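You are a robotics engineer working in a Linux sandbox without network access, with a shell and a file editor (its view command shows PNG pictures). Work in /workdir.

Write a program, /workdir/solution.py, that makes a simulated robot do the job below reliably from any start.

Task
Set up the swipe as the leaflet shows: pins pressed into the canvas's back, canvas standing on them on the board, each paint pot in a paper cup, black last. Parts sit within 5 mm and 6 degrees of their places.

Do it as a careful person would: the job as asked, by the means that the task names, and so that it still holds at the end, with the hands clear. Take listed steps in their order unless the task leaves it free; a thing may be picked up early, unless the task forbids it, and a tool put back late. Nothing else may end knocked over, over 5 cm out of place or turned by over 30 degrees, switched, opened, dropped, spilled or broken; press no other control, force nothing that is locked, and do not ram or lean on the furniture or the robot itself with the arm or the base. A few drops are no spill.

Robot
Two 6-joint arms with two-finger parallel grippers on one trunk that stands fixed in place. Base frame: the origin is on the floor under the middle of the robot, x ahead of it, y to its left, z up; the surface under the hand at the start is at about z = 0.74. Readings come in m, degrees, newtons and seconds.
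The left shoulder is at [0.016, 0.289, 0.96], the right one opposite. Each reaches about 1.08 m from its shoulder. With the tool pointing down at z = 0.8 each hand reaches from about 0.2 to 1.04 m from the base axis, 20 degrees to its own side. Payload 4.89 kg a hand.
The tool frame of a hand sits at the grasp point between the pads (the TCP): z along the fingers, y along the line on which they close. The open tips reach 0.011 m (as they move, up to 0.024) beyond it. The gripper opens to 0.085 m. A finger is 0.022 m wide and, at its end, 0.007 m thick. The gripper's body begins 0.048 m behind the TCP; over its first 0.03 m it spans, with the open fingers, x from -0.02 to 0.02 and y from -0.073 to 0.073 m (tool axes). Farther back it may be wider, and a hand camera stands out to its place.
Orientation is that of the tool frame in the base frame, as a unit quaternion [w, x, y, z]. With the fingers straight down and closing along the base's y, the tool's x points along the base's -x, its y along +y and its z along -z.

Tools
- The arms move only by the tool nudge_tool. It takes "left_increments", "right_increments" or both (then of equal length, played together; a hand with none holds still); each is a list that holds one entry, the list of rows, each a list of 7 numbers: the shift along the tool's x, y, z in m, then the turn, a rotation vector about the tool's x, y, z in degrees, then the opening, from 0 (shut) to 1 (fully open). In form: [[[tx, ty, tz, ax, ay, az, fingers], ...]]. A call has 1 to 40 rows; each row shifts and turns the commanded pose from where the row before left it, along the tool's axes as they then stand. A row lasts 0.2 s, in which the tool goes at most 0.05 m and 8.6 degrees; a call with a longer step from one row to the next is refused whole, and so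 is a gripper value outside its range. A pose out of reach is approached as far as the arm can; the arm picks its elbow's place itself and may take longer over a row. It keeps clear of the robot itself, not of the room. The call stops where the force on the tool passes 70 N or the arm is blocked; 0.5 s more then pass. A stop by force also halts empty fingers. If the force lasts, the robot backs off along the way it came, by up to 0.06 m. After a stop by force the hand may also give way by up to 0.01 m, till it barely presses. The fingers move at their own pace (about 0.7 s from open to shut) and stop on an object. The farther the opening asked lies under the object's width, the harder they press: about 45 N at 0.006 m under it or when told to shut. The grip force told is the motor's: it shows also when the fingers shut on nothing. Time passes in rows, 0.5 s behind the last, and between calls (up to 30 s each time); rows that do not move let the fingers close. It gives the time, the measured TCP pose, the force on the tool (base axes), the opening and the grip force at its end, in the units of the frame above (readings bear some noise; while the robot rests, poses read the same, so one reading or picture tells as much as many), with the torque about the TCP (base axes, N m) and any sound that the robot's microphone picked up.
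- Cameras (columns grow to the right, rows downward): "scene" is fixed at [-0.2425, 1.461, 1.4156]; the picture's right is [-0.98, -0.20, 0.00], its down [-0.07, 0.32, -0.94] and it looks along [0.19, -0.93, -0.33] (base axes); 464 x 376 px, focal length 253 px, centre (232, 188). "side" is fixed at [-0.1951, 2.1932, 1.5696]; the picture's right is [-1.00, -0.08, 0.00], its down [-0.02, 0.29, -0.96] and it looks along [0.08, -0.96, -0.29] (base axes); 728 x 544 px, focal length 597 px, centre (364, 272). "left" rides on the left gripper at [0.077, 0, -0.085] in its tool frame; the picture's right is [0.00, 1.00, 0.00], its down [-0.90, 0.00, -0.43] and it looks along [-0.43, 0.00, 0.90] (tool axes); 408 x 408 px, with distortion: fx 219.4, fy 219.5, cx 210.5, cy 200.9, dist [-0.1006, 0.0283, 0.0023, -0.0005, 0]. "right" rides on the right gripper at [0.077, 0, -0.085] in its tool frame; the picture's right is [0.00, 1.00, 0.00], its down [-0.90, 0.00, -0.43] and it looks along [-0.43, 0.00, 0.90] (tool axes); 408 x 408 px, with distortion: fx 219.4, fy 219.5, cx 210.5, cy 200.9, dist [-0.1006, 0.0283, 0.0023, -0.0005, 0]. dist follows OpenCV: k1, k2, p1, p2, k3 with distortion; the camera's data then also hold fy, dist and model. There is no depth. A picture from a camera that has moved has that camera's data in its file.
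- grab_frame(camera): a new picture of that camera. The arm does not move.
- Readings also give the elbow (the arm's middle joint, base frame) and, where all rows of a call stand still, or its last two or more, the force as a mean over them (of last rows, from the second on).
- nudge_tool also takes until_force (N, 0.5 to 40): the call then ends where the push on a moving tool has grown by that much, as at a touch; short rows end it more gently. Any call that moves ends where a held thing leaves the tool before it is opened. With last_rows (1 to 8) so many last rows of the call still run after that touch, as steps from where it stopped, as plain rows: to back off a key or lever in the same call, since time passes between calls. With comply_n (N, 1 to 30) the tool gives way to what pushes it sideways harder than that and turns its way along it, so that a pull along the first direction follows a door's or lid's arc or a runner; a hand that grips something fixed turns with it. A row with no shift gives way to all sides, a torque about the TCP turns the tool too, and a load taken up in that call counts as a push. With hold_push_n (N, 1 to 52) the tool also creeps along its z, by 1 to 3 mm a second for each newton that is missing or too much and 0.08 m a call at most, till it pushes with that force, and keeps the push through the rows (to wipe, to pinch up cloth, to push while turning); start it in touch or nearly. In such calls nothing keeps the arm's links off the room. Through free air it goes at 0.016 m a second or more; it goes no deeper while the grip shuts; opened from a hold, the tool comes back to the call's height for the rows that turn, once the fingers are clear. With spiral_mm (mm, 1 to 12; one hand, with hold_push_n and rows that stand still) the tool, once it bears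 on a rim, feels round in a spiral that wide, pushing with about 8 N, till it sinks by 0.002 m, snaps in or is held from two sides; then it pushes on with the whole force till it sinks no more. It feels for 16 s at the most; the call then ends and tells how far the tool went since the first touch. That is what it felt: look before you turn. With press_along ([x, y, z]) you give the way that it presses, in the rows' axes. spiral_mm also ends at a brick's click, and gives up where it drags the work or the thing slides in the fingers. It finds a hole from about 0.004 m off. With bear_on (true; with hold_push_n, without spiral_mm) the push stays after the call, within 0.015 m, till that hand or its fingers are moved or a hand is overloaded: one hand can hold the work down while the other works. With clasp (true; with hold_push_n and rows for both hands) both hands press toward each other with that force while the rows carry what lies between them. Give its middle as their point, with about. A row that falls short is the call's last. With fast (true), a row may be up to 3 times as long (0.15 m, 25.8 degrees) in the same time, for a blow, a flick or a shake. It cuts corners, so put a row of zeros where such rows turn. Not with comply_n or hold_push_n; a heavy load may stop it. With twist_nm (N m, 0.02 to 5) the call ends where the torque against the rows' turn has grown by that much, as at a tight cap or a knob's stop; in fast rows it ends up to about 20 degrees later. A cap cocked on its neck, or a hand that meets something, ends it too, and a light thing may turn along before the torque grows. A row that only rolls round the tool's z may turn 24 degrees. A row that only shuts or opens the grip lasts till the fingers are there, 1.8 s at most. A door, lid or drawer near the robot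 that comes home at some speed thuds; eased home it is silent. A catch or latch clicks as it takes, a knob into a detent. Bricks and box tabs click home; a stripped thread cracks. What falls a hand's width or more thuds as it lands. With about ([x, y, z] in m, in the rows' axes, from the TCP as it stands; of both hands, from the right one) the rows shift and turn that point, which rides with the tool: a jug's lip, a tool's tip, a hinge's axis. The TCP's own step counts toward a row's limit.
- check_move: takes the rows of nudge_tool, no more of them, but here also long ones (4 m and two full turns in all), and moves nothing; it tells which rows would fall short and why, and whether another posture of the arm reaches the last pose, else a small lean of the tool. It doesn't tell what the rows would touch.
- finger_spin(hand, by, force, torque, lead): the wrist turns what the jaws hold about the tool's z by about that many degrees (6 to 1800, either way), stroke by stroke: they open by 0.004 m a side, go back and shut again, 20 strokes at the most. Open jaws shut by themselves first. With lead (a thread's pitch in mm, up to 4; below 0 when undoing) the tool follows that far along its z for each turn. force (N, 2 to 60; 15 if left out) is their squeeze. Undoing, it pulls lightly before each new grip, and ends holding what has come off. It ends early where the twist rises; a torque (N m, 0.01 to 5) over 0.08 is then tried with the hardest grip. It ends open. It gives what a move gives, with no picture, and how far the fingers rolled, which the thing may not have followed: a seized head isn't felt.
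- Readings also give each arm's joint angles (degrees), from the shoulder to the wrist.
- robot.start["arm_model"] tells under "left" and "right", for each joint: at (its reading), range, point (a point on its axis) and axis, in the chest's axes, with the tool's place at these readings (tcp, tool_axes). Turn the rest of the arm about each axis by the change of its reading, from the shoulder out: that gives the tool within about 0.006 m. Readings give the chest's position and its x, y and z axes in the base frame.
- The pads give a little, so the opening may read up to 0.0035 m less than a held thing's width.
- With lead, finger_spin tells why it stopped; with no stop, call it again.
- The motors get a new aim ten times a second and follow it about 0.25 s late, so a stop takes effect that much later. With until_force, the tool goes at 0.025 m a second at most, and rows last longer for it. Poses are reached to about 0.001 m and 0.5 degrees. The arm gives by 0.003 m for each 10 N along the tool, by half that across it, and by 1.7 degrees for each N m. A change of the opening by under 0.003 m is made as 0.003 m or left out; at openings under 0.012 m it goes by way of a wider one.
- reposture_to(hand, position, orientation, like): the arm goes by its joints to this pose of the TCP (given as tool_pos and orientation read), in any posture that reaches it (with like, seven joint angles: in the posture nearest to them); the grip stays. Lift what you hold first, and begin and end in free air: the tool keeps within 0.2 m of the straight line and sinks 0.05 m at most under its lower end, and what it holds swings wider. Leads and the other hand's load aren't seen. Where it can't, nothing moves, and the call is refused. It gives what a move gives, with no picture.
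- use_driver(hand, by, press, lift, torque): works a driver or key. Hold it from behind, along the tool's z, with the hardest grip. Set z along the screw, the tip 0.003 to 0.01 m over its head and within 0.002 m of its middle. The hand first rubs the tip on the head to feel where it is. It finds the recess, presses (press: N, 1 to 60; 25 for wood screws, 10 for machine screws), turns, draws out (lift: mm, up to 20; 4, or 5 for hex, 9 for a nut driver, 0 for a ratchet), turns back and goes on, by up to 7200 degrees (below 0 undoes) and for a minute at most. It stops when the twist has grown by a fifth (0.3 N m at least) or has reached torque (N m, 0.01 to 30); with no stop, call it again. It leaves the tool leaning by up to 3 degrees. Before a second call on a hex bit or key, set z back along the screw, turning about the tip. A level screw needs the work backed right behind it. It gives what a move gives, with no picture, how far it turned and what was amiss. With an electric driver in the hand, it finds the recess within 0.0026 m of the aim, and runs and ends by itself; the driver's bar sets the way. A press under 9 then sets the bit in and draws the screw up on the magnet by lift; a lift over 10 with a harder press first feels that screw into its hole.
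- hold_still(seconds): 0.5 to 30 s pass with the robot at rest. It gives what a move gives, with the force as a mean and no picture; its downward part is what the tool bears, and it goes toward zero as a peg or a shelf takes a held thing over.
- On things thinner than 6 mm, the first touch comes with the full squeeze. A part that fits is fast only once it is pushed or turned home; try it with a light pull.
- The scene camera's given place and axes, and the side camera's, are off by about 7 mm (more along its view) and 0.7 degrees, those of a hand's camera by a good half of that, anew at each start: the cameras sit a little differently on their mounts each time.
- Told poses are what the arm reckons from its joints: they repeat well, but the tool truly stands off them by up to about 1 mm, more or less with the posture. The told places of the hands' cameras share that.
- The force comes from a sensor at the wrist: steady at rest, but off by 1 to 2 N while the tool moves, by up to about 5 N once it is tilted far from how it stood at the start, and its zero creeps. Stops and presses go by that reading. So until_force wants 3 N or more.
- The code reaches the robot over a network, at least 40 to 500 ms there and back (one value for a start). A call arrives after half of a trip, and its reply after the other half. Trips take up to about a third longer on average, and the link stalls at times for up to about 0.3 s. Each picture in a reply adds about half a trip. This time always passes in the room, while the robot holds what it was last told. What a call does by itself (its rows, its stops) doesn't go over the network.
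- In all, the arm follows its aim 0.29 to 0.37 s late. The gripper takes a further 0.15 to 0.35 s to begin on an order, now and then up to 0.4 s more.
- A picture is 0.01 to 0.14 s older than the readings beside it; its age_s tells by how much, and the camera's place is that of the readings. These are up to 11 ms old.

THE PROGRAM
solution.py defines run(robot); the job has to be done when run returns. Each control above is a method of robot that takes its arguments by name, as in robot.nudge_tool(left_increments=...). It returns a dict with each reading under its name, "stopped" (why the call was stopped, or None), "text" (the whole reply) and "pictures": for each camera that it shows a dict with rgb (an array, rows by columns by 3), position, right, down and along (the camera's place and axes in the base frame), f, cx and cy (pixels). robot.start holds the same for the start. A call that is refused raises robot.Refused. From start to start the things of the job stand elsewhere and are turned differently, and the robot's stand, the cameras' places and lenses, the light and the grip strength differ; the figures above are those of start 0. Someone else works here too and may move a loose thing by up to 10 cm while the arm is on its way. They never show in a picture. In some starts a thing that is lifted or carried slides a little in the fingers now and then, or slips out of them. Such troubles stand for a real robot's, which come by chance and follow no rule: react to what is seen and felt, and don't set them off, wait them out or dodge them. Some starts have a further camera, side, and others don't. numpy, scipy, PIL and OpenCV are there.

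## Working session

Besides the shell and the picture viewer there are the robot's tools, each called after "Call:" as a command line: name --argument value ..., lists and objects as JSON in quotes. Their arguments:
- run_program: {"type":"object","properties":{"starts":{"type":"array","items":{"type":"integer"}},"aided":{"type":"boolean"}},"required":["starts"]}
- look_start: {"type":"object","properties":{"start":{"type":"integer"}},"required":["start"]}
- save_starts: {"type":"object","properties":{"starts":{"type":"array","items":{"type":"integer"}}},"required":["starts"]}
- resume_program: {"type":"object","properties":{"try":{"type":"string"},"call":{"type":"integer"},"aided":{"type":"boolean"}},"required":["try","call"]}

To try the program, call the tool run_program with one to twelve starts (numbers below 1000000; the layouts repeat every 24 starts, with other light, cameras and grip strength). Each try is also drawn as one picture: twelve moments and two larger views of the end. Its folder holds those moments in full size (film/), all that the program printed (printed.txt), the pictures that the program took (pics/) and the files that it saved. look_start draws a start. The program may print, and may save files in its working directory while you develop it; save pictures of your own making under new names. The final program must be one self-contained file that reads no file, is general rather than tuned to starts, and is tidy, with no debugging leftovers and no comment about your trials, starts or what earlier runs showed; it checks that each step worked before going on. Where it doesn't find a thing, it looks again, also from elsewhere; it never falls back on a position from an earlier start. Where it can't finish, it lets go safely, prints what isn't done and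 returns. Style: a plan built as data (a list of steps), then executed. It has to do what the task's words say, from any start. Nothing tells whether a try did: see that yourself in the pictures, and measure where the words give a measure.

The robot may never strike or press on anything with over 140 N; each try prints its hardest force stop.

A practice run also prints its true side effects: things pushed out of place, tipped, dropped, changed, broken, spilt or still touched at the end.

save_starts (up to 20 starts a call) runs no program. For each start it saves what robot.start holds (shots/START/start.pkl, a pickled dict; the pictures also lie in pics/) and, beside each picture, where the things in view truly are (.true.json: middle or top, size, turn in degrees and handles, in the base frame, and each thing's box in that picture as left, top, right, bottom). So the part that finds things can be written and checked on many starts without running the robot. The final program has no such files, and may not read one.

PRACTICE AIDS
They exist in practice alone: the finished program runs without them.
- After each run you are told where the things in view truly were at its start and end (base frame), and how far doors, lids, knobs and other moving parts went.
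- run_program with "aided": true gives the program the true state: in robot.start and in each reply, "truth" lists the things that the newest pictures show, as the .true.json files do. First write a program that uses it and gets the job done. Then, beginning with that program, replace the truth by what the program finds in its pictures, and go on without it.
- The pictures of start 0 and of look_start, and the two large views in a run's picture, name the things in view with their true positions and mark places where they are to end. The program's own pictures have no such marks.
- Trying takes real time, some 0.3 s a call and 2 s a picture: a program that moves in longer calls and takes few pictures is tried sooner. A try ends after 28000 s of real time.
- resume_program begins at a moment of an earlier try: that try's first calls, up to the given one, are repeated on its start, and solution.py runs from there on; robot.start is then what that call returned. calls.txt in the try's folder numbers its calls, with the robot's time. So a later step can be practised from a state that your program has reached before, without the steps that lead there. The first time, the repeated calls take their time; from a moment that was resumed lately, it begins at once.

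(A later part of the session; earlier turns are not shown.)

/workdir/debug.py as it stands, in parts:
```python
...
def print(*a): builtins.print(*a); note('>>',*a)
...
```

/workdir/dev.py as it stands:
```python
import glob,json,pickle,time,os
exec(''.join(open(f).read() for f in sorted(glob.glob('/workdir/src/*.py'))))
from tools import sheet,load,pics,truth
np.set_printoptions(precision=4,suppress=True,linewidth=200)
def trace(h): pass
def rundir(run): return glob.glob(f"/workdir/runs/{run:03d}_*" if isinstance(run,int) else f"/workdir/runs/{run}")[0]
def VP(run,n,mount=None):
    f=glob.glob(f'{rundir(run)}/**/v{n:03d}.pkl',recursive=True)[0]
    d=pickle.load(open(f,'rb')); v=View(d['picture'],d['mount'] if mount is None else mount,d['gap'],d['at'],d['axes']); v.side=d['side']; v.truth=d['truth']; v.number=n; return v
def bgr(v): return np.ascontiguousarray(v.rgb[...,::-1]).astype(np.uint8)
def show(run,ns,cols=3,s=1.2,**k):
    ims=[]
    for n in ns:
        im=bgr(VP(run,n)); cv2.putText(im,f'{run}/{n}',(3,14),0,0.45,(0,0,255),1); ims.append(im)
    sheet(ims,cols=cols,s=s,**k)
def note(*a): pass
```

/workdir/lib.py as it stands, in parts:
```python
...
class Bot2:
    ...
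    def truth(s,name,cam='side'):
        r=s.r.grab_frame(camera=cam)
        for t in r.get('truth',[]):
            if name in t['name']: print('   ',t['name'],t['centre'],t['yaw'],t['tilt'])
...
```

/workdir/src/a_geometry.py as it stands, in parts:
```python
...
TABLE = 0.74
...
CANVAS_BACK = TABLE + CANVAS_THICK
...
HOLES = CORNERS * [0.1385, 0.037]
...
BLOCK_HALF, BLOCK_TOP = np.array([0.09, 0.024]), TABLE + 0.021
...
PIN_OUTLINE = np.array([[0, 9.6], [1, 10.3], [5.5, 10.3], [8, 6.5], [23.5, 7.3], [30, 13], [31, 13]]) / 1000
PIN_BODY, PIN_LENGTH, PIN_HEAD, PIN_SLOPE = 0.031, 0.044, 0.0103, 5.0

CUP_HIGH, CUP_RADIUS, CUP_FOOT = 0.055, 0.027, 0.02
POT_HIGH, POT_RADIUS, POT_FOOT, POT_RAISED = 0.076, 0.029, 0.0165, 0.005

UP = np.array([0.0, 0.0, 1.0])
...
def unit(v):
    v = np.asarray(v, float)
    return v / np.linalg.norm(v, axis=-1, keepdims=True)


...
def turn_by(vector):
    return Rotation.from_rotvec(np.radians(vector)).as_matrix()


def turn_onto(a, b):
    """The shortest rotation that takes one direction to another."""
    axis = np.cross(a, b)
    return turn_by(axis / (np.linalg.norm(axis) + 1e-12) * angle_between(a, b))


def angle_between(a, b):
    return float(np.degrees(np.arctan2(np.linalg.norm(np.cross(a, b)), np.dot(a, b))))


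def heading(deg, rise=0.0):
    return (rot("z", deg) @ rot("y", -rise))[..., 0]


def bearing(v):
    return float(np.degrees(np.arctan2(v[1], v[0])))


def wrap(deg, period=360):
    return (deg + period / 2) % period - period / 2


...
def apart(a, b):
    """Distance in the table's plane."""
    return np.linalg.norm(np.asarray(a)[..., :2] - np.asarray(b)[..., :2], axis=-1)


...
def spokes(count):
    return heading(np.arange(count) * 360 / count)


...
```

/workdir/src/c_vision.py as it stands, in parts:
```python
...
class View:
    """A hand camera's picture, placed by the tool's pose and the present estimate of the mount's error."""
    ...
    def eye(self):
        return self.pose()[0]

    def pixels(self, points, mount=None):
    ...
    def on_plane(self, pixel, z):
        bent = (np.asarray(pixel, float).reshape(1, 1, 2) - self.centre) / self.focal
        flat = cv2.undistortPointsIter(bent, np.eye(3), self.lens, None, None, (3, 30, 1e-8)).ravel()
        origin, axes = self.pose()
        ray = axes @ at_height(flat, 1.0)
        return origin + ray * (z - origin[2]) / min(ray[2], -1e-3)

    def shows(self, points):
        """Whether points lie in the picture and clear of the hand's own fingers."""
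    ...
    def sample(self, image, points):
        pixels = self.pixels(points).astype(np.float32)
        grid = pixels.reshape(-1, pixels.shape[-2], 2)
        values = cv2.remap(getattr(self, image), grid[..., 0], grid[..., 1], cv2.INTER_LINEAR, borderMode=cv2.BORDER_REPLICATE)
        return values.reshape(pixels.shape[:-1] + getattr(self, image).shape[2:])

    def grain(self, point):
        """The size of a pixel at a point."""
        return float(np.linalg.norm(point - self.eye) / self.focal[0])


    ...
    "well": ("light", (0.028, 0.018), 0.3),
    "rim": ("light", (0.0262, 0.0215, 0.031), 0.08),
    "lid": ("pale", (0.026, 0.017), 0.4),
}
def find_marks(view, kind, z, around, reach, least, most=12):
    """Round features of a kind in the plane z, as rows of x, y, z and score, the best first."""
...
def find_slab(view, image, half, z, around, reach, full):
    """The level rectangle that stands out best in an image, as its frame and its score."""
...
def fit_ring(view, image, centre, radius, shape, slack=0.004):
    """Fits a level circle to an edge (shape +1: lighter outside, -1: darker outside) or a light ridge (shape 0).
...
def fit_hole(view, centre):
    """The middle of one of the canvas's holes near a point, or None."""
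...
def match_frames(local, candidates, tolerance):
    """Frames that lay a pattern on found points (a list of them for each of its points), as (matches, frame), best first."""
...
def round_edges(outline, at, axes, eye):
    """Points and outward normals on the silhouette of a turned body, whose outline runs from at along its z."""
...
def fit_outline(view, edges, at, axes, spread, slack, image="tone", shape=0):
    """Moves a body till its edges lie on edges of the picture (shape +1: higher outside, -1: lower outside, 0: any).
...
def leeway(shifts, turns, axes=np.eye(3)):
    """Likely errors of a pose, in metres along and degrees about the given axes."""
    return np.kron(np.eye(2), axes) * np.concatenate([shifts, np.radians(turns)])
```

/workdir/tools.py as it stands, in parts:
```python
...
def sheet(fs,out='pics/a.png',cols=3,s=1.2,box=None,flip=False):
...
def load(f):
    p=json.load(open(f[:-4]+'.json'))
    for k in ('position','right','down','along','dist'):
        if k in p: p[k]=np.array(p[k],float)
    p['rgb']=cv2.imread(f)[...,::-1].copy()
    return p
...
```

```bash
cd /workdir; cat >> src/d_things.py <<'E'


OUTLINES = {
    "pin": PIN_OUTLINE,
    "cup": np.array([[0, CUP_RADIUS], [0.002, CUP_RADIUS], [0.003, CUP_RADIUS - 0.0012], [CUP_HIGH, CUP_FOOT]]),
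    "pot": np.array([[0, POT_RADIUS], [0.008, POT_RADIUS], [0.009, POT_RADIUS - 0.002], [POT_HIGH, POT_FOOT]]),
}
HUES = {"green": 160, "teal": 193, "violet": 245, "magenta": 312}


@dataclass(eq=False)
class Thing:
    """A pin, cup or pot: the middle of its top, and its axis from there to its needle or foot."""
    kind: str
    at: np.ndarray
    axis: np.ndarray
    colour: str = ""
    score: float = 1.0

    @property
    def upright(self):
        return self.axis[2] < -0.9

    @property
    def middle(self):
        return self.at + self.axis * OUTLINES[self.kind][-1, 0] / 2

    def rings(self):
        s, r = OUTLINES[self.kind].T[..., None, None]
        return self.at + (spokes(16) * r + UP * s) @ turn_onto(UP, self.axis).T

    def refit(self, view, spread, slack):
        """This thing moved onto the edges that a picture shows; its score is the share of them that was found."""
        image, shape = ("red", 1) if self.kind == "pin" else ("tone", 0)
        at, axes, share = fit_outline(view, lambda *pose: round_edges(OUTLINES[self.kind], *pose),
                                      self.at, turn_onto(UP, self.axis), spread, slack, image, shape)
        return Thing(self.kind, at, axes[:, 2], self.colour, share)


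def pin_blue(view):
    red, green, blue = np.moveaxis(view.tone, -1, 0)
    return ((blue - red > 0.65) & (blue - green > 0.35) & (green - red > 0.1)).astype(np.uint8)


def overlap(view, mask, thing):
    """How well a thing's silhouette and a mask agree around it, from 0 to 1."""
    rings = view.pixels(thing.rings())
    low, high = rings.min((0, 1)), rings.max((0, 1))
    zoom, corner = 48 / (high - low).max(), (low + high) / 2 - 0.75 * (high - low).max()
    drawn = np.zeros((72, 72), np.uint8)
    for pair in zip(rings, rings[1:]):
        hull = cv2.convexHull(np.round((np.vstack(pair) - corner) * zoom * 16).astype(np.int32))
        cv2.fillConvexPoly(drawn, hull, 1, shift=4)
    seen = cv2.warpAffine(mask.astype(np.float32), np.column_stack([np.eye(2), -corner]) * zoom, drawn.shape)
    return float(np.minimum(seen, drawn).sum() / np.maximum(seen, drawn).sum())


def see_pins(view, ground):
    """The pins in a picture, lying, standing on their heads or seated in the canvas; ground gives the height under a point."""
    count, labels, stats, centres = cv2.connectedComponentsWithStats(cv2.morphologyEx(pin_blue(view), cv2.MORPH_CLOSE, np.ones((3, 3))))
    pins = []
    for k in range(1, count):
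        rough = view.on_plane(centres[k], TABLE + 0.012)
        if view.grain(rough) > 0.004 or not 2e-4 < stats[k, cv2.CC_STAT_AREA] * view.grain(rough) ** 2 < 2.5e-3:
            continue
        mask, floor = labels == k, ground(view.on_plane(centres[k], CANVAS_BACK + 0.012))
        stances = [(TABLE + 0.0115, axis) for axis in heading(np.arange(0, 360, 15), PIN_SLOPE)]
        stances += [(floor + 0.0115, axis) for axis in heading(np.arange(0, 360, 15), PIN_SLOPE) if floor > TABLE]
        stances += [(CANVAS_BACK + PIN_BODY / 2, -UP), (TABLE + PIN_BODY / 2, UP)]
        guesses = [Thing("pin", view.on_plane(centres[k], z) - axis * PIN_BODY / 2, axis) for z, axis in stances]
        guesses = sorted(guesses, key=lambda pin: -overlap(view, mask, pin))
        opposite = next((pin for pin in guesses if pin.axis @ guesses[0].axis < -0.7), guesses[0])
        fits = [pin.refit(view, leeway([0.004, 0.004, 0], [0, 0, 15]), 0.004) for pin in (*guesses[:2], opposite)]
        for pin in fits:
            pin.score = 0.4 * pin.score + 0.6 * overlap(view, mask, pin)
        best = max(fits, key=lambda pin: pin.score)
        if best.score > 0.4 and view.shows(best.rings()).mean() > 0.8:
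            pins.append(best)
    return pins


def see_canvas(view, seated, around, reach):
    """The frame of the canvas that lies on its face, from its holes and the pins seated in it, or None."""
    holes = [fit_hole(view, mark) for mark in find_marks(view, "hole", CANVAS_BACK, around, reach, 0.4, 25)]
    corners = np.array([hole for hole in holes if hole is not None] + [pin.at for pin in seated]).reshape(-1, 3)
    for pairs, frame in match_frames(HOLES, [corners] * len(HOLES), 0.002)[:1]:
        if len(pairs) >= 3:
            return np.array([*frame[:2], wrap(frame[2], 180)])
    return None


def lid_colour(view, centre):
    """The name of the colour inside a lid's white ring, or None if it is no paint's."""
    disc = view.sample("rgb", centre + spokes(16) * np.array([0.006, 0.012, 0.018])[:, None, None]).reshape(-1, 3)
    ring = np.median(view.sample("rgb", centre + spokes(24) * 0.026), 0)
    shade = np.median(disc[np.argsort(disc.min(1))[:24]], 0) / np.maximum(ring, 1)
    hue, strength, value = cv2.cvtColor(shade.astype(np.float32).reshape(1, 1, 3), cv2.COLOR_RGB2HSV).ravel()
    note("   lid", np.round(centre, 3), np.round([hue, strength, value], 2), ring)
    if value < 0.3:
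        return "black"
    name = min(HUES, key=lambda name: abs(wrap(hue - HUES[name])))
    return name if strength > 0.3 and abs(wrap(hue - HUES[name])) < 30 else None


def see_pots(view, z, around, reach):
    """The upright pots whose lids lie in the plane z."""
    pots = []
    for mark in find_marks(view, "lid", z, around, reach, 0.55):
        inner = fit_ring(view, "pale", mark, POT_RADIUS - 0.006, 1)
        if inner and inner[2] > 0.6 and abs(inner[1] - POT_RADIUS + 0.006) < 0.004:
            band = view.sample("pale", inner[0] + spokes(24) * (inner[1] + np.array([-0.005, 0.002, 0.004]))[:, None, None])
            breadth = np.median((band[2] - band[0]) / np.maximum(band[1] - band[0], 0.05))
            note("   pot", np.round(mark, 3), np.round(inner[1:], 4), np.round(breadth, 2))
            colour = lid_colour(view, inner[0])
            if colour:
                pots.append(Thing("pot", inner[0], -UP, colour, mark[3] * inner[2]))
    return pots


def see_cups(view, z, around, reach):
    """The upright, empty cups whose rims lie in the plane z."""
    cups = []
    for mark in find_marks(view, "rim", z, around, reach, 0.15, 16):
        ring = fit_ring(view, "light", mark, CUP_RADIUS - 0.001, 0, 0.003)
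        if ring and ring[2] > 0.5 and abs(ring[1] - CUP_RADIUS + 0.001) < 0.0025:
            inside = np.median(view.sample("tone", ring[0] + spokes(16) * 0.012), 0)
            body = Thing("cup", ring[0], -UP).refit(view, leeway([0.001, 0.001, 0], [0, 0, 0]), 0.002)
            note("   cup", np.round(mark, 3), np.round(ring[1:], 4), np.round(inside - inside.mean(), 2), np.round(body.score, 2))
            cups.append(Thing("cup", ring[0], -UP, score=mark[3] * ring[2]))
    return cups
E
python - <<'E'
s=open('/workdir/src/a_geometry.py').read()
s=s.replace('''    axis = np.cross(a, b)
    return turn_by(axis / (np.linalg.norm(axis) + 1e-12) * angle_between(a, b))''','''    return turn_by(unit(np.cross(a, b) + [1e-12, 0, 0]) * angle_between(a, b))''')
open('/workdir/src/a_geometry.py','w').write(s)
E
cat >> dev.py <<'E'
def draw(v,things,im=None,s=3,col=(0,255,0)):
    if im is None: im=cv2.resize(bgr(v),None,fx=s,fy=s,interpolation=cv2.INTER_CUBIC)
    for t in things:
        pts=round_edges(OUTLINES[t.kind],t.at,turn_onto(UP,t.axis),v.eye)[0] if isinstance(t,Thing) else np.asarray(t)
        for p in (v.pixels(pts)+0.5)*s-0.5: cv2.circle(im,(int(round(p[0])),int(round(p[1]))),1,col,-1)
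    return im
def crop(v,t,half=0.035,size=160,things=None):
    c=v.pixels(t.middle if isinstance(t,Thing) else t); r=half/v.grain(t.middle if isinstance(t,Thing) else t); z=size/2/r
    M=np.array([[z,0,size/2-z*c[0]],[0,z,size/2-z*c[1]]]); im=cv2.warpAffine(bgr(v),M,(size,size),flags=cv2.INTER_CUBIC)
    for x in (things if things is not None else [t]):
        pts=round_edges(OUTLINES[x.kind],x.at,turn_onto(UP,x.axis),v.eye)[0] if isinstance(x,Thing) else np.asarray(x).reshape(-1,3)
        for p in v.pixels(pts)@M[:,:2].T+M[:,2]: cv2.circle(im,(int(round(p[0])),int(round(p[1]))),1,(0,0,255),-1)
    return im
E
cat > t4.py <<'E'
exec(open('dev.py').read())
def note(*a): print(*a)
M={s:pickle.load(open(f'mount_{s}.pkl','rb')) for s in ('left','right')}
run='015_start1'; ims=[]
for n in (1,2,3,4):
    v=VP(run,n,M['left']); t=time.time()
    pins=see_pins(v,lambda p:TABLE); t1=time.time()
    for p in pins: print(n,p.at+p.axis*0.022,round(bearing(p.axis)),p.axis[2].round(2),round(p.score,2)); ims.append(crop(v,p))
    print('canvas',see_canvas(v,[],[0.85,0.25],0.35),t1-t,time.time()-t1); t=time.time()
    print('block',find_slab(v,'warm',BLOCK_HALF,BLOCK_TOP,[0.85,0.3],0.25,0.3),time.time()-t)
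sheet(ims,cols=7,s=1.3)
for n in (9,10):
    v=VP(run,n,M['right']); t=time.time()
    for p in see_pots(v,TABLE+POT_HIGH,[0.85,-0.35],0.35)+see_cups(v,TABLE+CUP_HIGH,[0.85,-0.35],0.35): print(n,p.kind,p.colour,p.at,round(p.score,2))
    print(time.time()-t)
E
python t4.py
```

```text
1 [0.6875 0.3838 0.7521] -32 0.09 0.78
1 [0.6956 0.2158 0.7521] 91 0.09 0.76
1 [0.8949 0.4715 0.7521] 145 0.09 0.73
1 [1.0617 0.4199 0.7521] 160 0.09 0.76
canvas [0.9121 0.2808 1.5839] 0.3640313148498535 0.3392329216003418
block (array([0.846, 0.401, 0.   ]), 0.7296091318130493) 0.9864027500152588
2 [0.6865 0.3837 0.7521] -32 0.09 0.73
2 [0.6942 0.2167 0.7521] 90 0.09 0.77
2 [0.8932 0.4712 0.7521] 147 0.09 0.72
2 [1.0601 0.4185 0.7521] 160 0.09 0.73
canvas [  0.8246   0.1593 -61.0649] 0.3571434020996094 0.41748523712158203
block (array([0.846, 0.392, 0.   ]), 0.817214846611023) 1.034691572189331
3 [0.6873 0.384  0.7521] -32 0.09 0.75
3 [0.6953 0.2163 0.7521] 90 0.09 0.73
canvas [0.9117 0.2813 1.5524] 0.21073174476623535 0.3561384677886963
block (array([ 0.846,  0.395, -5.   ]), 0.6415542364120483) 1.0294923782348633
4 [0.8942 0.4711 0.7521] 146 0.09 0.8
4 [1.061  0.4186 0.7521] 160 0.09 0.78
4 [1.3551 0.2184 0.7521] -175 0.09 0.5
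canvas None 0.26431918144226074 0.35852885246276855
block (array([  0.897,   0.383, -20.   ]), 0.3429242670536041) 1.105135202407837
   pot [ 0.891 -0.168  0.816  0.987] [0.0206 1.    ] 1.07
   lid [ 0.891 -0.169  0.816] [24.54  0.62  0.16] [197.0288 153.9902  97.9492]
   pot [ 0.941 -0.316  0.816  0.985] [0.0195 1.    ] 1.16
   lid [ 0.941 -0.316  0.816] [32.46  0.53  0.06] [206.2236 196.6011 181.8174]
   pot [ 0.915 -0.433  0.816  0.966] [0.0206 1.    ] 1.01
   lid [ 0.915 -0.433  0.816] [245.39   0.72   0.86] [198.0488 188.3184 174.1348]
   pot [ 0.9   -0.229  0.816  0.954] [0.0201 1.    ] 1.06
   lid [ 0.9   -0.23   0.816] [190.75   0.82   0.65] [213.2373 204.6934 191.1689]
   pot [ 0.911 -0.357  0.816  0.821] [0.0244 0.6458] 1.17
   lid [ 0.911 -0.357  0.816] [38.76  0.32  0.3 ] [133.2158 118.5     94.3564]
   pot [ 0.711 -0.243  0.816  0.714] [0.0225 0.9792] 0.61
   lid [ 0.713 -0.244  0.816] [35.53  0.27  0.42] [191.5093 175.3643 145.7402]
   cup [ 0.927 -0.43   0.795  0.955] [0.024 1.   ] [-0.21 -0.43  0.65] 0.59
   cup [ 0.912 -0.214  0.795  0.934] [0.0242 1.    ] [-0.89  0.4   0.49] 0.65
   cup [ 0.902 -0.148  0.795  0.932] [0.0237 1.    ] [ 0.39  0.09 -0.49] 0.35
   cup [ 1.055 -0.091  0.795  0.845] [0.0251 0.875 ] [-1.4   0.82  0.58] 0.43
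   cup [ 0.713 -0.228  0.795  0.757] [0.0255 1.    ] [ 0.21  0.04 -0.25] 0.76
   cup [ 0.725 -0.312  0.795  0.737] [0.0255 1.    ] [ 0.19  0.04 -0.23] 0.93
   cup [ 0.86  -0.315  0.795  0.687] [0.0254 1.    ] [ 0.16  0.03 -0.19] 0.88
   cup [ 0.797 -0.424  0.795  0.629] [0.0254 1.    ] [ 0.16  0.03 -0.19] 0.92
   cup [ 0.798 -0.226  0.795  0.589] [0.0255 1.    ] [ 0.18  0.03 -0.21] 0.78
   cup [ 0.792 -0.268  0.795  0.289] [0.0251 0.7292] [ 0.16  0.04 -0.2 ] 0.25
   cup [ 0.728 -0.346  0.795  0.282] [0.0247 0.6667] [ 0.17  0.04 -0.21] 0.28
9 pot black [ 0.8911 -0.1686  0.816 ] 0.99
9 pot black [ 0.9411 -0.3162  0.816 ] 0.99
9 pot violet [ 0.9148 -0.433   0.816 ] 0.97
9 pot teal [ 0.9001 -0.23    0.816 ] 0.95
9 pot black [ 0.9108 -0.3566  0.816 ] 0.53
9 cup  [ 0.9276 -0.4298  0.795 ] 0.95
9 cup  [ 0.9119 -0.2137  0.795 ] 0.93
9 cup  [ 0.9023 -0.1486  0.795 ] 0.93
9 cup  [ 1.0544 -0.0915  0.795 ] 0.74
9 cup  [ 0.7132 -0.2289  0.795 ] 0.76
9 cup  [ 0.7252 -0.3117  0.795 ] 0.74
9 cup  [ 0.8612 -0.3149  0.795 ] 0.69
9 cup  [ 0.7969 -0.426   0.795 ] 0.63
9 cup  [ 0.7985 -0.2245  0.795 ] 0.59
9 cup  [ 0.7922 -0.2655  0.795 ] 0.21
9 cup  [ 0.7258 -0.344   0.795 ] 0.19
0.6594197750091553
   pot [ 0.893 -0.01   0.816  0.982] [0.0206 1.    ] 1.13
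   lid [ 0.891 -0.011  0.816] [28.77  0.44  0.23] [202.1191 160.9414 105.7822]
   pot [ 0.9   -0.229  0.816  0.981] [0.0203 1.    ] 1.05
   lid [ 0.9   -0.229  0.816] [191.27   0.84   0.64] [175.3047 166.0757 152.3555]
   pot [ 0.941 -0.316  0.816  0.978] [0.0194 1.    ] 1.16
   lid [ 0.941 -0.316  0.816] [32.37  0.58  0.05] [200.7275 191.9746 178.4414]
   pot [ 0.891 -0.072  0.816  0.976] [0.0208 1.    ] 1.09
   lid [ 0.891 -0.071  0.816] [41.22  0.22  0.25] [202.707  160.8252 106.0723]
   pot [ 0.891 -0.13   0.816  0.972] [0.0208 1.    ] 1.09
   lid [ 0.891 -0.131  0.816] [238.46   0.05   0.26] [195.1953 152.377   98.2363]
   pot [ 0.915 -0.433  0.816  0.96 ] [0.0205 1.    ] 1.04
   lid [ 0.915 -0.433  0.816] [245.67   0.73   0.87] [185.8262 176.3311 163.0269]
   pot [ 0.723 -0.304  0.816  0.917] [0.0225 0.9583] 0.75
   lid [ 0.725 -0.304  0.816] [31.81  0.29  0.32] [112.6211  98.2559  76.0576]
   pot [ 0.711 -0.225  0.816  0.893] [0.0224 0.8958] 0.62
   lid [ 0.713 -0.226  0.816] [26.98  0.16  0.42] [111.3945  97.7227  74.8359]
   pot [ 0.791 -0.222  0.816  0.868] [0.0223 0.7292] 0.55
   lid [ 0.794 -0.222  0.816] [29.66  0.26  0.29] [97.0547 83.5312 62.3955]
   cup [ 0.902 -0.129  0.795  0.942] [0.0238 1.    ] [ 0.14 -0.   -0.13] 0.27
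   cup [ 1.055 -0.111  0.795  0.94 ] [0.0244 0.7917] [-1.66  0.95  0.71] 0.39
   cup [ 0.911 -0.234  0.795  0.934] [0.0241 1.    ] [-0.92  0.42  0.5 ] 0.5
   cup [ 0.903 -0.066  0.795  0.928] [0.0238 1.    ] [ 0.13  0.   -0.13] 0.31
   cup [ 0.927 -0.45   0.795  0.922] [0.0242 1.    ] [-0.21 -0.44  0.66] 0.57
   cup [ 0.725 -0.312  0.795  0.783] [0.0254 0.9792] [ 0.24  0.03 -0.27] 0.78
   cup [ 0.713 -0.229  0.795  0.708] [0.0254 1.    ] [ 0.19  0.05 -0.24] 0.93
   cup [ 0.797 -0.426  0.795  0.67 ] [0.0256 1.    ] [ 0.16  0.03 -0.19] 0.78
   cup [ 0.798 -0.225  0.795  0.617] [0.0254 0.9583] [ 0.21  0.03 -0.24] 0.82
   cup [ 0.861 -0.316  0.795  0.554] [0.0254 1.    ] [ 0.15  0.03 -0.18] 0.89
10 pot black [ 0.8911 -0.0114  0.816 ] 0.98
10 pot teal [ 0.9001 -0.2294  0.816 ] 0.98
10 pot black [ 0.9412 -0.3157  0.816 ] 0.98
10 pot black [ 0.8909 -0.0714  0.816 ] 0.98
10 pot black [ 0.8907 -0.131   0.816 ] 0.97
10 pot violet [ 0.915  -0.4326  0.816 ] 0.96
10 pot black [ 0.7937 -0.2215  0.816 ] 0.63
10 cup  [ 0.9019 -0.129   0.795 ] 0.94
10 cup  [ 1.0544 -0.1106  0.795 ] 0.74
10 cup  [ 0.9121 -0.2339  0.795 ] 0.93
10 cup  [ 0.9022 -0.0656  0.795 ] 0.93
10 cup  [ 0.9278 -0.4501  0.795 ] 0.92
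10 cup  [ 0.725  -0.3126  0.795 ] 0.77
10 cup  [ 0.7129 -0.2299  0.795 ] 0.71
10 cup  [ 0.7971 -0.4266  0.795 ] 0.67
10 cup  [ 0.7985 -0.2254  0.795 ] 0.59
10 cup  [ 0.8612 -0.3155  0.795 ] 0.55
0.7097747325897217
```

View /workdir/pics/a.png

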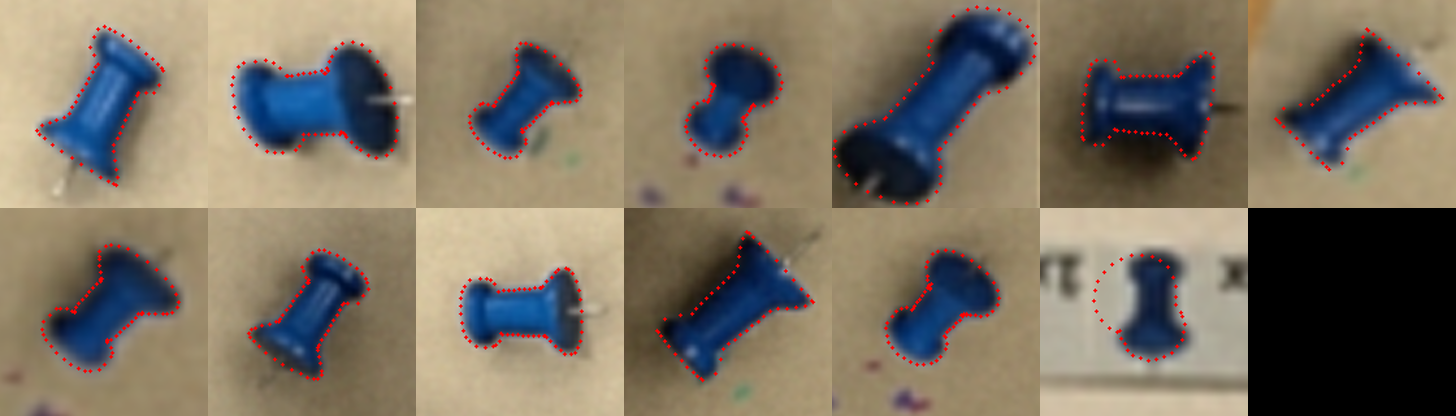

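```bash
cd /workdir; python - <<'E'
s=open('/workdir/src/d_things.py').read()
i=s.index('def lid_colour')
s=s[:i]+'''def lid_colour(view, centre):
    """The name of the colour inside a lid's white ring, or None if it is no paint's."""
    disc = view.sample("rgb", centre + spokes(16) * np.array([0.005, 0.011, 0.016])[:, None, None]).reshape(-1, 3)
    ring = np.median(view.sample("rgb", centre + spokes(24) * 0.025), 0)
    shade = np.median(disc[np.argsort(disc.min(1))[:24]], 0) / np.maximum(ring, 1)
    hue, strength, value = cv2.cvtColor(shade.astype(np.float32).reshape(1, 1, 3), cv2.COLOR_RGB2HSV).ravel()
    STAT[-1] += [hue, strength, value, np.log((ring[0]+8)/(ring[2]+8))]
    if value < 0.3:
        return "black"
    name = min(HUES, key=lambda name: abs(wrap(hue - HUES[name])))
    return name if strength > 0.3 and abs(wrap(hue - HUES[name])) < 30 else None

STAT=[]
def see_pots(view, z, around, reach):
    """The upright pots whose lids lie in the plane z."""
    pots = []
    for mark in find_marks(view, "lid", z, around, reach, 0.45, 16):
        inner = fit_ring(view, "pale", mark, LID_DISC, 1)
        if inner and inner[2] > 0.5 and abs(inner[1] - LID_DISC) < 0.004:
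            band = view.sample("pale", inner[0] + spokes(24) * (inner[1] + np.array([-0.005, 0.0025, 0.006]))[:, None, None])
            breadth = np.median((band[2] - band[0]) / np.maximum(band[1] - band[0], 0.05))
            body = Thing("pot", inner[0], -UP).refit(view, leeway([0.001, 0.001, 0], [0, 0, 0]), 0.002)
            STAT.append(["pot", inner[0], mark[3], inner[1]*1000, inner[2], breadth, body.score])
            colour = lid_colour(view, inner[0])
            if colour:
                pots.append(Thing("pot", inner[0], -UP, colour, mark[3] * inner[2]))
    return pots


def see_cups(view, z, around, reach):
    """The upright, empty cups whose rims lie in the plane z."""
    cups = []
    for mark in find_marks(view, "rim", z, around, reach, 0.15, 20):
        ring = fit_ring(view, "light", mark, CUP_RIM, 0, 0.003)
        if ring and ring[2] > 0.5 and abs(ring[1] - CUP_RIM) < 0.0025:
            inside = np.median(view.sample("tone", ring[0] + spokes(16) * 0.012), 0)
            body = Thing("cup", ring[0], -UP).refit(view, leeway([0.001, 0.001, 0], [0, 0, 0]), 0.002)
            rim = np.median(view.sample("tone", ring[0] + spokes(16) * ring[1]), 0)
            STAT.append(["cup", ring[0], mark[3], ring[1]*1000, ring[2], body.score, np.ptp(inside-rim), (inside-rim).mean(), rim[0]-rim[2]])
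            cups.append(Thing("cup", ring[0], -UP, score=mark[3] * ring[2]))
    return cups
'''
open('/workdir/src/d_things.py','w').write(s)
s=open('/workdir/src/a_geometry.py').read()
s=s.replace("CUP_HIGH, CUP_RADIUS, CUP_FOOT = 0.055, 0.027, 0.02","CUP_HIGH, CUP_RADIUS, CUP_RIM, CUP_FOOT = 0.055, 0.027, 0.0255, 0.02")
s=s.replace("POT_HIGH, POT_RADIUS, POT_FOOT, POT_RAISED = 0.076, 0.029, 0.0165, 0.005","POT_HIGH, POT_RADIUS, LID_DISC, POT_FOOT = 0.076, 0.029, 0.0203, 0.0165")
open('/workdir/src/a_geometry.py','w').write(s)
s=open('/workdir/src/c_vision.py').read()
s=s.replace('(0.026, 0.017), 0.4','(0.025, 0.015), 0.4').replace('(0.0262, 0.0215, 0.031)','(0.0255, 0.021, 0.03)')
open('/workdir/src/c_vision.py','w').write(s)
E
cat >> dev.py <<'E'
def VS(n,side):
    st=pickle.load(open(f'/workdir/shots/{n}/start.pkl','rb')); w,x,y,z=st[side+'_orientation']
    return View(st['pictures'][side],np.zeros(6),0.085,np.array(st[side+'_tool_pos']),Rotation.from_quat([x,y,z,w]).as_matrix())
E
cat > t5.py <<'E'
exec(open('dev.py').read())
G={}; miss=0; tot=0
for n in range(24):
    v=VS(n,'right'); T=truth(n); STAT.clear()
    see_pots(v,TABLE+POT_HIGH,[0.85,-0.35],0.4); see_cups(v,TABLE+CUP_HIGH,[0.85,-0.35],0.4)
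    for t in T:
        if 'cup' in t['name'] or 'pot' in t['name']:
            k='cup' if 'cup' in t['name'] else 'pot'; c=np.array([*t['centre'][:2],0.795 if k=='cup' else 0.816])
            if v.shows(c+0.03*spokes(12)).all():
                tot+=1
                if not any(s[0]==k and apart(s[1],c)<0.02 for s in STAT): print('miss',n,t['name'],c)
    for s in STAT:
        lab='other'
        for t in T:
            if 'cup' in t['name'] or 'pot' in t['name']:
                z=0.795 if 'cup' in t['name'] else 0.816
                if apart(v.on_plane(v.pixels(s[1]),z),t['centre'])<0.018: lab=t['name'].split()[0]
            if 'board' in t['name'] and apart(v.on_plane(v.pixels(s[1]),0.772),np.array(t['centre'][:2])+np.array([[0.069,0.068*k] for k in range(-2,3)])).min()<0.02: lab='well'
        G.setdefault((s[0],lab),[]).append(s[2:])
np.set_printoptions(precision=2)
for k in sorted(G):
    a=np.array(G[k]); print(k,len(a)); print('   ',a.min(0),'\n   ',np.median(a,0),'\n   ',a.max(0))
print(tot); pickle.dump(G,open('G.pkl','wb'))
E
python t5.py
```

```text
miss 7 black paint pot [ 0.931 -0.479  0.816]
miss 13 green paint pot [ 1.045 -0.383  0.816]
miss 13 black paint pot [ 0.982 -0.476  0.816]
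miss 23 green paint pot [ 0.952 -0.289  0.816]
('cup', 'black') 4
    [ 0.92 23.6   0.92  0.45  0.3  -2.23  0.  ] 
    [ 0.95 23.97  0.99  0.48  0.35 -2.12  0.04] 
    [ 0.99 24.45  1.    0.52  0.38 -2.06  0.11]
('cup', 'green') 13
    [ 0.73 24.67  0.69  0.34  1.74 -1.05 -0.15] 
    [ 0.84 24.96  0.85  0.49  2.04 -0.9  -0.05] 
    [ 0.92 26.91  1.    0.67  2.44 -0.78  0.22]
('cup', 'magenta') 12
    [ 0.71 24.14  0.73  0.41  1.55 -1.1   0.01] 
    [ 0.92 24.64  0.96  0.52  1.76 -1.03  0.09] 
    [ 0.95 25.63  1.    0.59  1.94 -0.95  0.32]
('cup', 'other') 21
    [ 0.16 23.02  0.52  0.21  0.01 -1.21  0.11] 
    [ 0.7  24.05  0.65  0.35  0.08 -1.08  0.56] 
    [ 0.95 27.4   1.    0.7   0.73  0.04  0.94]
('cup', 'small') 96
    [ 0.42 24.7   0.69  0.63  0.   -1.19  0.06] 
    [ 0.65 25.43  0.98  0.9   0.05 -0.48  0.16] 
    [ 0.78 26.28  1.    1.    0.15 -0.26  0.44]
('cup', 'teal') 20
    [ 0.21 23.97  0.62  0.32  0.93 -0.9  -0.14] 
    [ 0.93 24.61  0.86  0.47  1.21 -0.83 -0.05] 
    [ 0.96 25.53  1.    0.65  1.36 -0.74  0.21]
('cup', 'violet') 8
    [ 0.81 23.67  0.73  0.34  0.9  -0.84 -0.12] 
    [ 0.88 24.01  0.98  0.55  0.97 -0.82 -0.07] 
    [ 0.93 24.87  1.    0.64  1.04 -0.72  0.03]
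('cup', 'well') 2
    [ 0.93 23.63  0.94  0.31  0.07 -1.25  0.46] 
    [ 0.93 23.89  0.97  0.34  0.09 -1.2   0.53] 
    [ 0.93 24.15  1.    0.38  0.1  -1.15  0.6 ]
('pot', 'black') 16
    [ 0.92 16.96  0.92  1.02  0.33 28.72  0.32  0.06 -0.01] 
    [ 1.   18.81  1.    1.17  0.47 34.75  0.48  0.07  0.07] 
    [ 1.   20.66  1.    1.3   0.81 44.14  0.77  0.09  0.3 ]
('pot', 'green') 11
    [  0.93  17.29   0.96   1.09   0.38 170.86   0.88   0.82  -0.07] 
    [  0.99  18.61   1.     1.24   0.61 171.57   0.93   0.85  -0.02] 
    [  1.    20.1    1.     1.31   0.81 172.25   0.97   0.88   0.07]
('pot', 'magenta') 12
    [  0.83  16.48   0.81   1.08   0.38 305.33   0.87   0.61   0.02] 
    [  1.    18.31   0.97   1.22   0.51 307.01   0.91   0.64   0.09] 
    [  1.    20.69   1.     1.3    0.79 308.28   0.93   0.68   0.33]
('pot', 'other') 43
    [ 0.47 16.44  0.52  1.03  0.21 18.92  0.08  0.16 -0.  ] 
    [  0.72  19.62   0.62   1.21   0.4  182.32   0.53   0.66   0.27] 
    [  0.99  23.97   1.     1.44   0.58 339.32   0.83   0.91   0.75]
('pot', 'small') 74
    [ 0.45 20.46  0.54  0.01  0.11  3.43  0.02  0.27  0.08] 
    [ 0.55 21.77  0.81  0.44  0.32 27.81  0.08  0.56  0.18] 
    [  0.94  23.     1.     0.82   0.72 359.06   0.25   0.7    0.43]
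('pot', 'teal') 20
    [  0.79  17.72   0.67   1.     0.45 188.75   0.67   0.62  -0.05] 
    [  0.99  19.48   1.     1.12   0.61 190.8    0.77   0.66   0.02] 
    [  1.    21.22   1.     1.28   0.85 192.27   0.81   0.7    0.27]
('pot', 'violet') 8
    [  0.9   18.98   0.83   0.88   0.42 244.48   0.67   0.8   -0.02] 
    [  0.98  19.83   1.     1.06   0.62 245.18   0.69   0.84   0.04] 
    [  0.99  20.87   1.     1.19   0.81 246.43   0.73   0.86   0.09]
('pot', 'well') 2
    [ 0.98 19.76  0.96  1.04  0.47 22.58  0.33  0.27  0.44] 
    [ 0.98 20.23  0.98  1.05  0.5  27.98  0.37  0.27  0.53] 
    [ 0.99 20.69  1.    1.06  0.53 33.37  0.41  0.28  0.62]
148
```

```bash
cd /workdir; python - <<'E'
s=open('/workdir/src/d_things.py').read()
i=s.index('def lid_colour')
s=s[:i]+'''def lid_colour(view, centre):
    """The name of the colour inside a lid's white ring, or None if it is no paint's."""
    disc = view.sample("rgb", centre + spokes(16) * np.array([0.005, 0.01, 0.015])[:, None, None]).reshape(-1, 3)
    ring = np.median(view.sample("rgb", centre + spokes(24) * 0.025), 0)
    shade = np.median(disc[np.argsort(disc.min(1))[:24]], 0) / np.maximum(ring, 1)
    hue, strength, value = cv2.cvtColor(shade.astype(np.float32).reshape(1, 1, 3), cv2.COLOR_RGB2HSV).ravel()
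    if value < 0.3:
        return "black" if ring[0] + 8 < 1.45 * (ring[2] + 8) else None
    name = min(HUES, key=lambda name: abs(wrap(hue - HUES[name])))
    return name if strength > 0.45 and abs(wrap(hue - HUES[name])) < 20 else None


def see_pots(view, z, around, reach):
    """The upright pots whose lids lie in the plane z."""
    pots = []
    for mark in find_marks(view, "lid", z, around, reach, 0.6, 16):
        ring = fit_ring(view, "pale", mark, LID_DISC - 0.001, 1)
        if ring and ring[2] > 0.6 and 0.7 < ring[1] / LID_DISC < 1.08:
            disc, near, far = view.sample("pale", ring[0] + spokes(24) * np.array([0.012, 0.0235, 0.0265])[:, None, None])
            colour = lid_colour(view, ring[0])
            if colour and np.median(far - disc) > 0.6 * np.median(near - disc) > 0.1:
                body = Thing("pot", ring[0], -UP).refit(view, leeway([0.001, 0.001, 0], [0, 0, 0]), 0.002)
                pots.append(Thing("pot", ring[0], -UP, colour, mark[3] * ring[2] * (0.5 + 0.5 * body.score)))
    return pots


def see_cups(view, z, around, reach):
    """The upright, empty cups whose rims lie in the plane z."""
    cups = []
    for mark in find_marks(view, "rim", z, around, reach, 0.2, 20):
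        ring = fit_ring(view, "light", mark, CUP_RIM, 0, 0.003)
        if ring and ring[2] > 0.6 and abs(ring[1] - CUP_RIM) < 0.0015:
            inside, rim = (np.median(view.sample("tone", ring[0] + spokes(16) * radius), 0) for radius in (0.012, ring[1]))
            body = Thing("cup", ring[0], -UP).refit(view, leeway([0.001, 0.001, 0], [0, 0, 0]), 0.002)
            if np.ptp(inside - rim) < 0.4 and body.score > 0.5:
                cups.append(Thing("cup", ring[0], -UP, score=ring[2] * body.score))
    return cups
'''
s=s.replace('"green": 160, "teal": 193, "violet": 245, "magenta": 312','"green": 170, "teal": 191, "violet": 245, "magenta": 307')
open('/workdir/src/d_things.py','w').write(s)
E
cat > t5.py <<'E'
exec(open('dev.py').read())
ims=[]; sc=[]
for n in range(24):
  for side in ('right','left'):
    v=VS(n,side); T=truth(n)
    D=see_pots(v,TABLE+POT_HIGH,[0.85,-0.3],0.45)+see_cups(v,TABLE+CUP_HIGH,[0.85,-0.3],0.45)
    used=set()
    for t in T:
        if 'cup' in t['name'] or 'pot' in t['name']:
            k='cup' if 'cup' in t['name'] else 'pot'; c=np.array([*t['centre'][:2],0.795 if k=='cup' else 0.816])
            m=[d for d in D if d.kind==k and apart(d.at,c)<0.025 and d.colour in t['name']]; used|=set(m); sc+=[(k,d.score) for d in m]
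            if not m and v.shows(c+0.03*spokes(12)).all(): print('miss',n,side,t['name'],c); ims.append(crop(v,Thing(k,c,-UP),0.06))
    for d in D:
        if d not in used: print('false',n,side,d.kind,d.colour,d.at,round(d.score,2)); ims.append(crop(v,d,0.06))
for k in ('cup','pot'): print(np.percentile([s for a,s in sc if a==k],[0,5,50]))
sheet(ims,cols=8,s=1)
E
python t5.py
```

```text
false 0 right cup  [ 0.9461 -0.4785  0.795 ] 0.55
false 1 right pot green [ 0.9848 -0.1267  0.816 ] 0.35
false 13 right pot green [ 0.9854 -0.3894  0.816 ] 0.37
false 17 right pot green [ 0.8917 -0.2076  0.816 ] 0.37
false 17 right cup  [ 1.0922 -0.1328  0.795 ] 0.33
false 18 left pot black [0.8546 0.1064 0.816 ] 0.75
false 18 left pot black [0.8548 0.0474 0.816 ] 0.49
[0.6098 0.7309 0.8625]
[0.4906 0.5479 0.7582]
```

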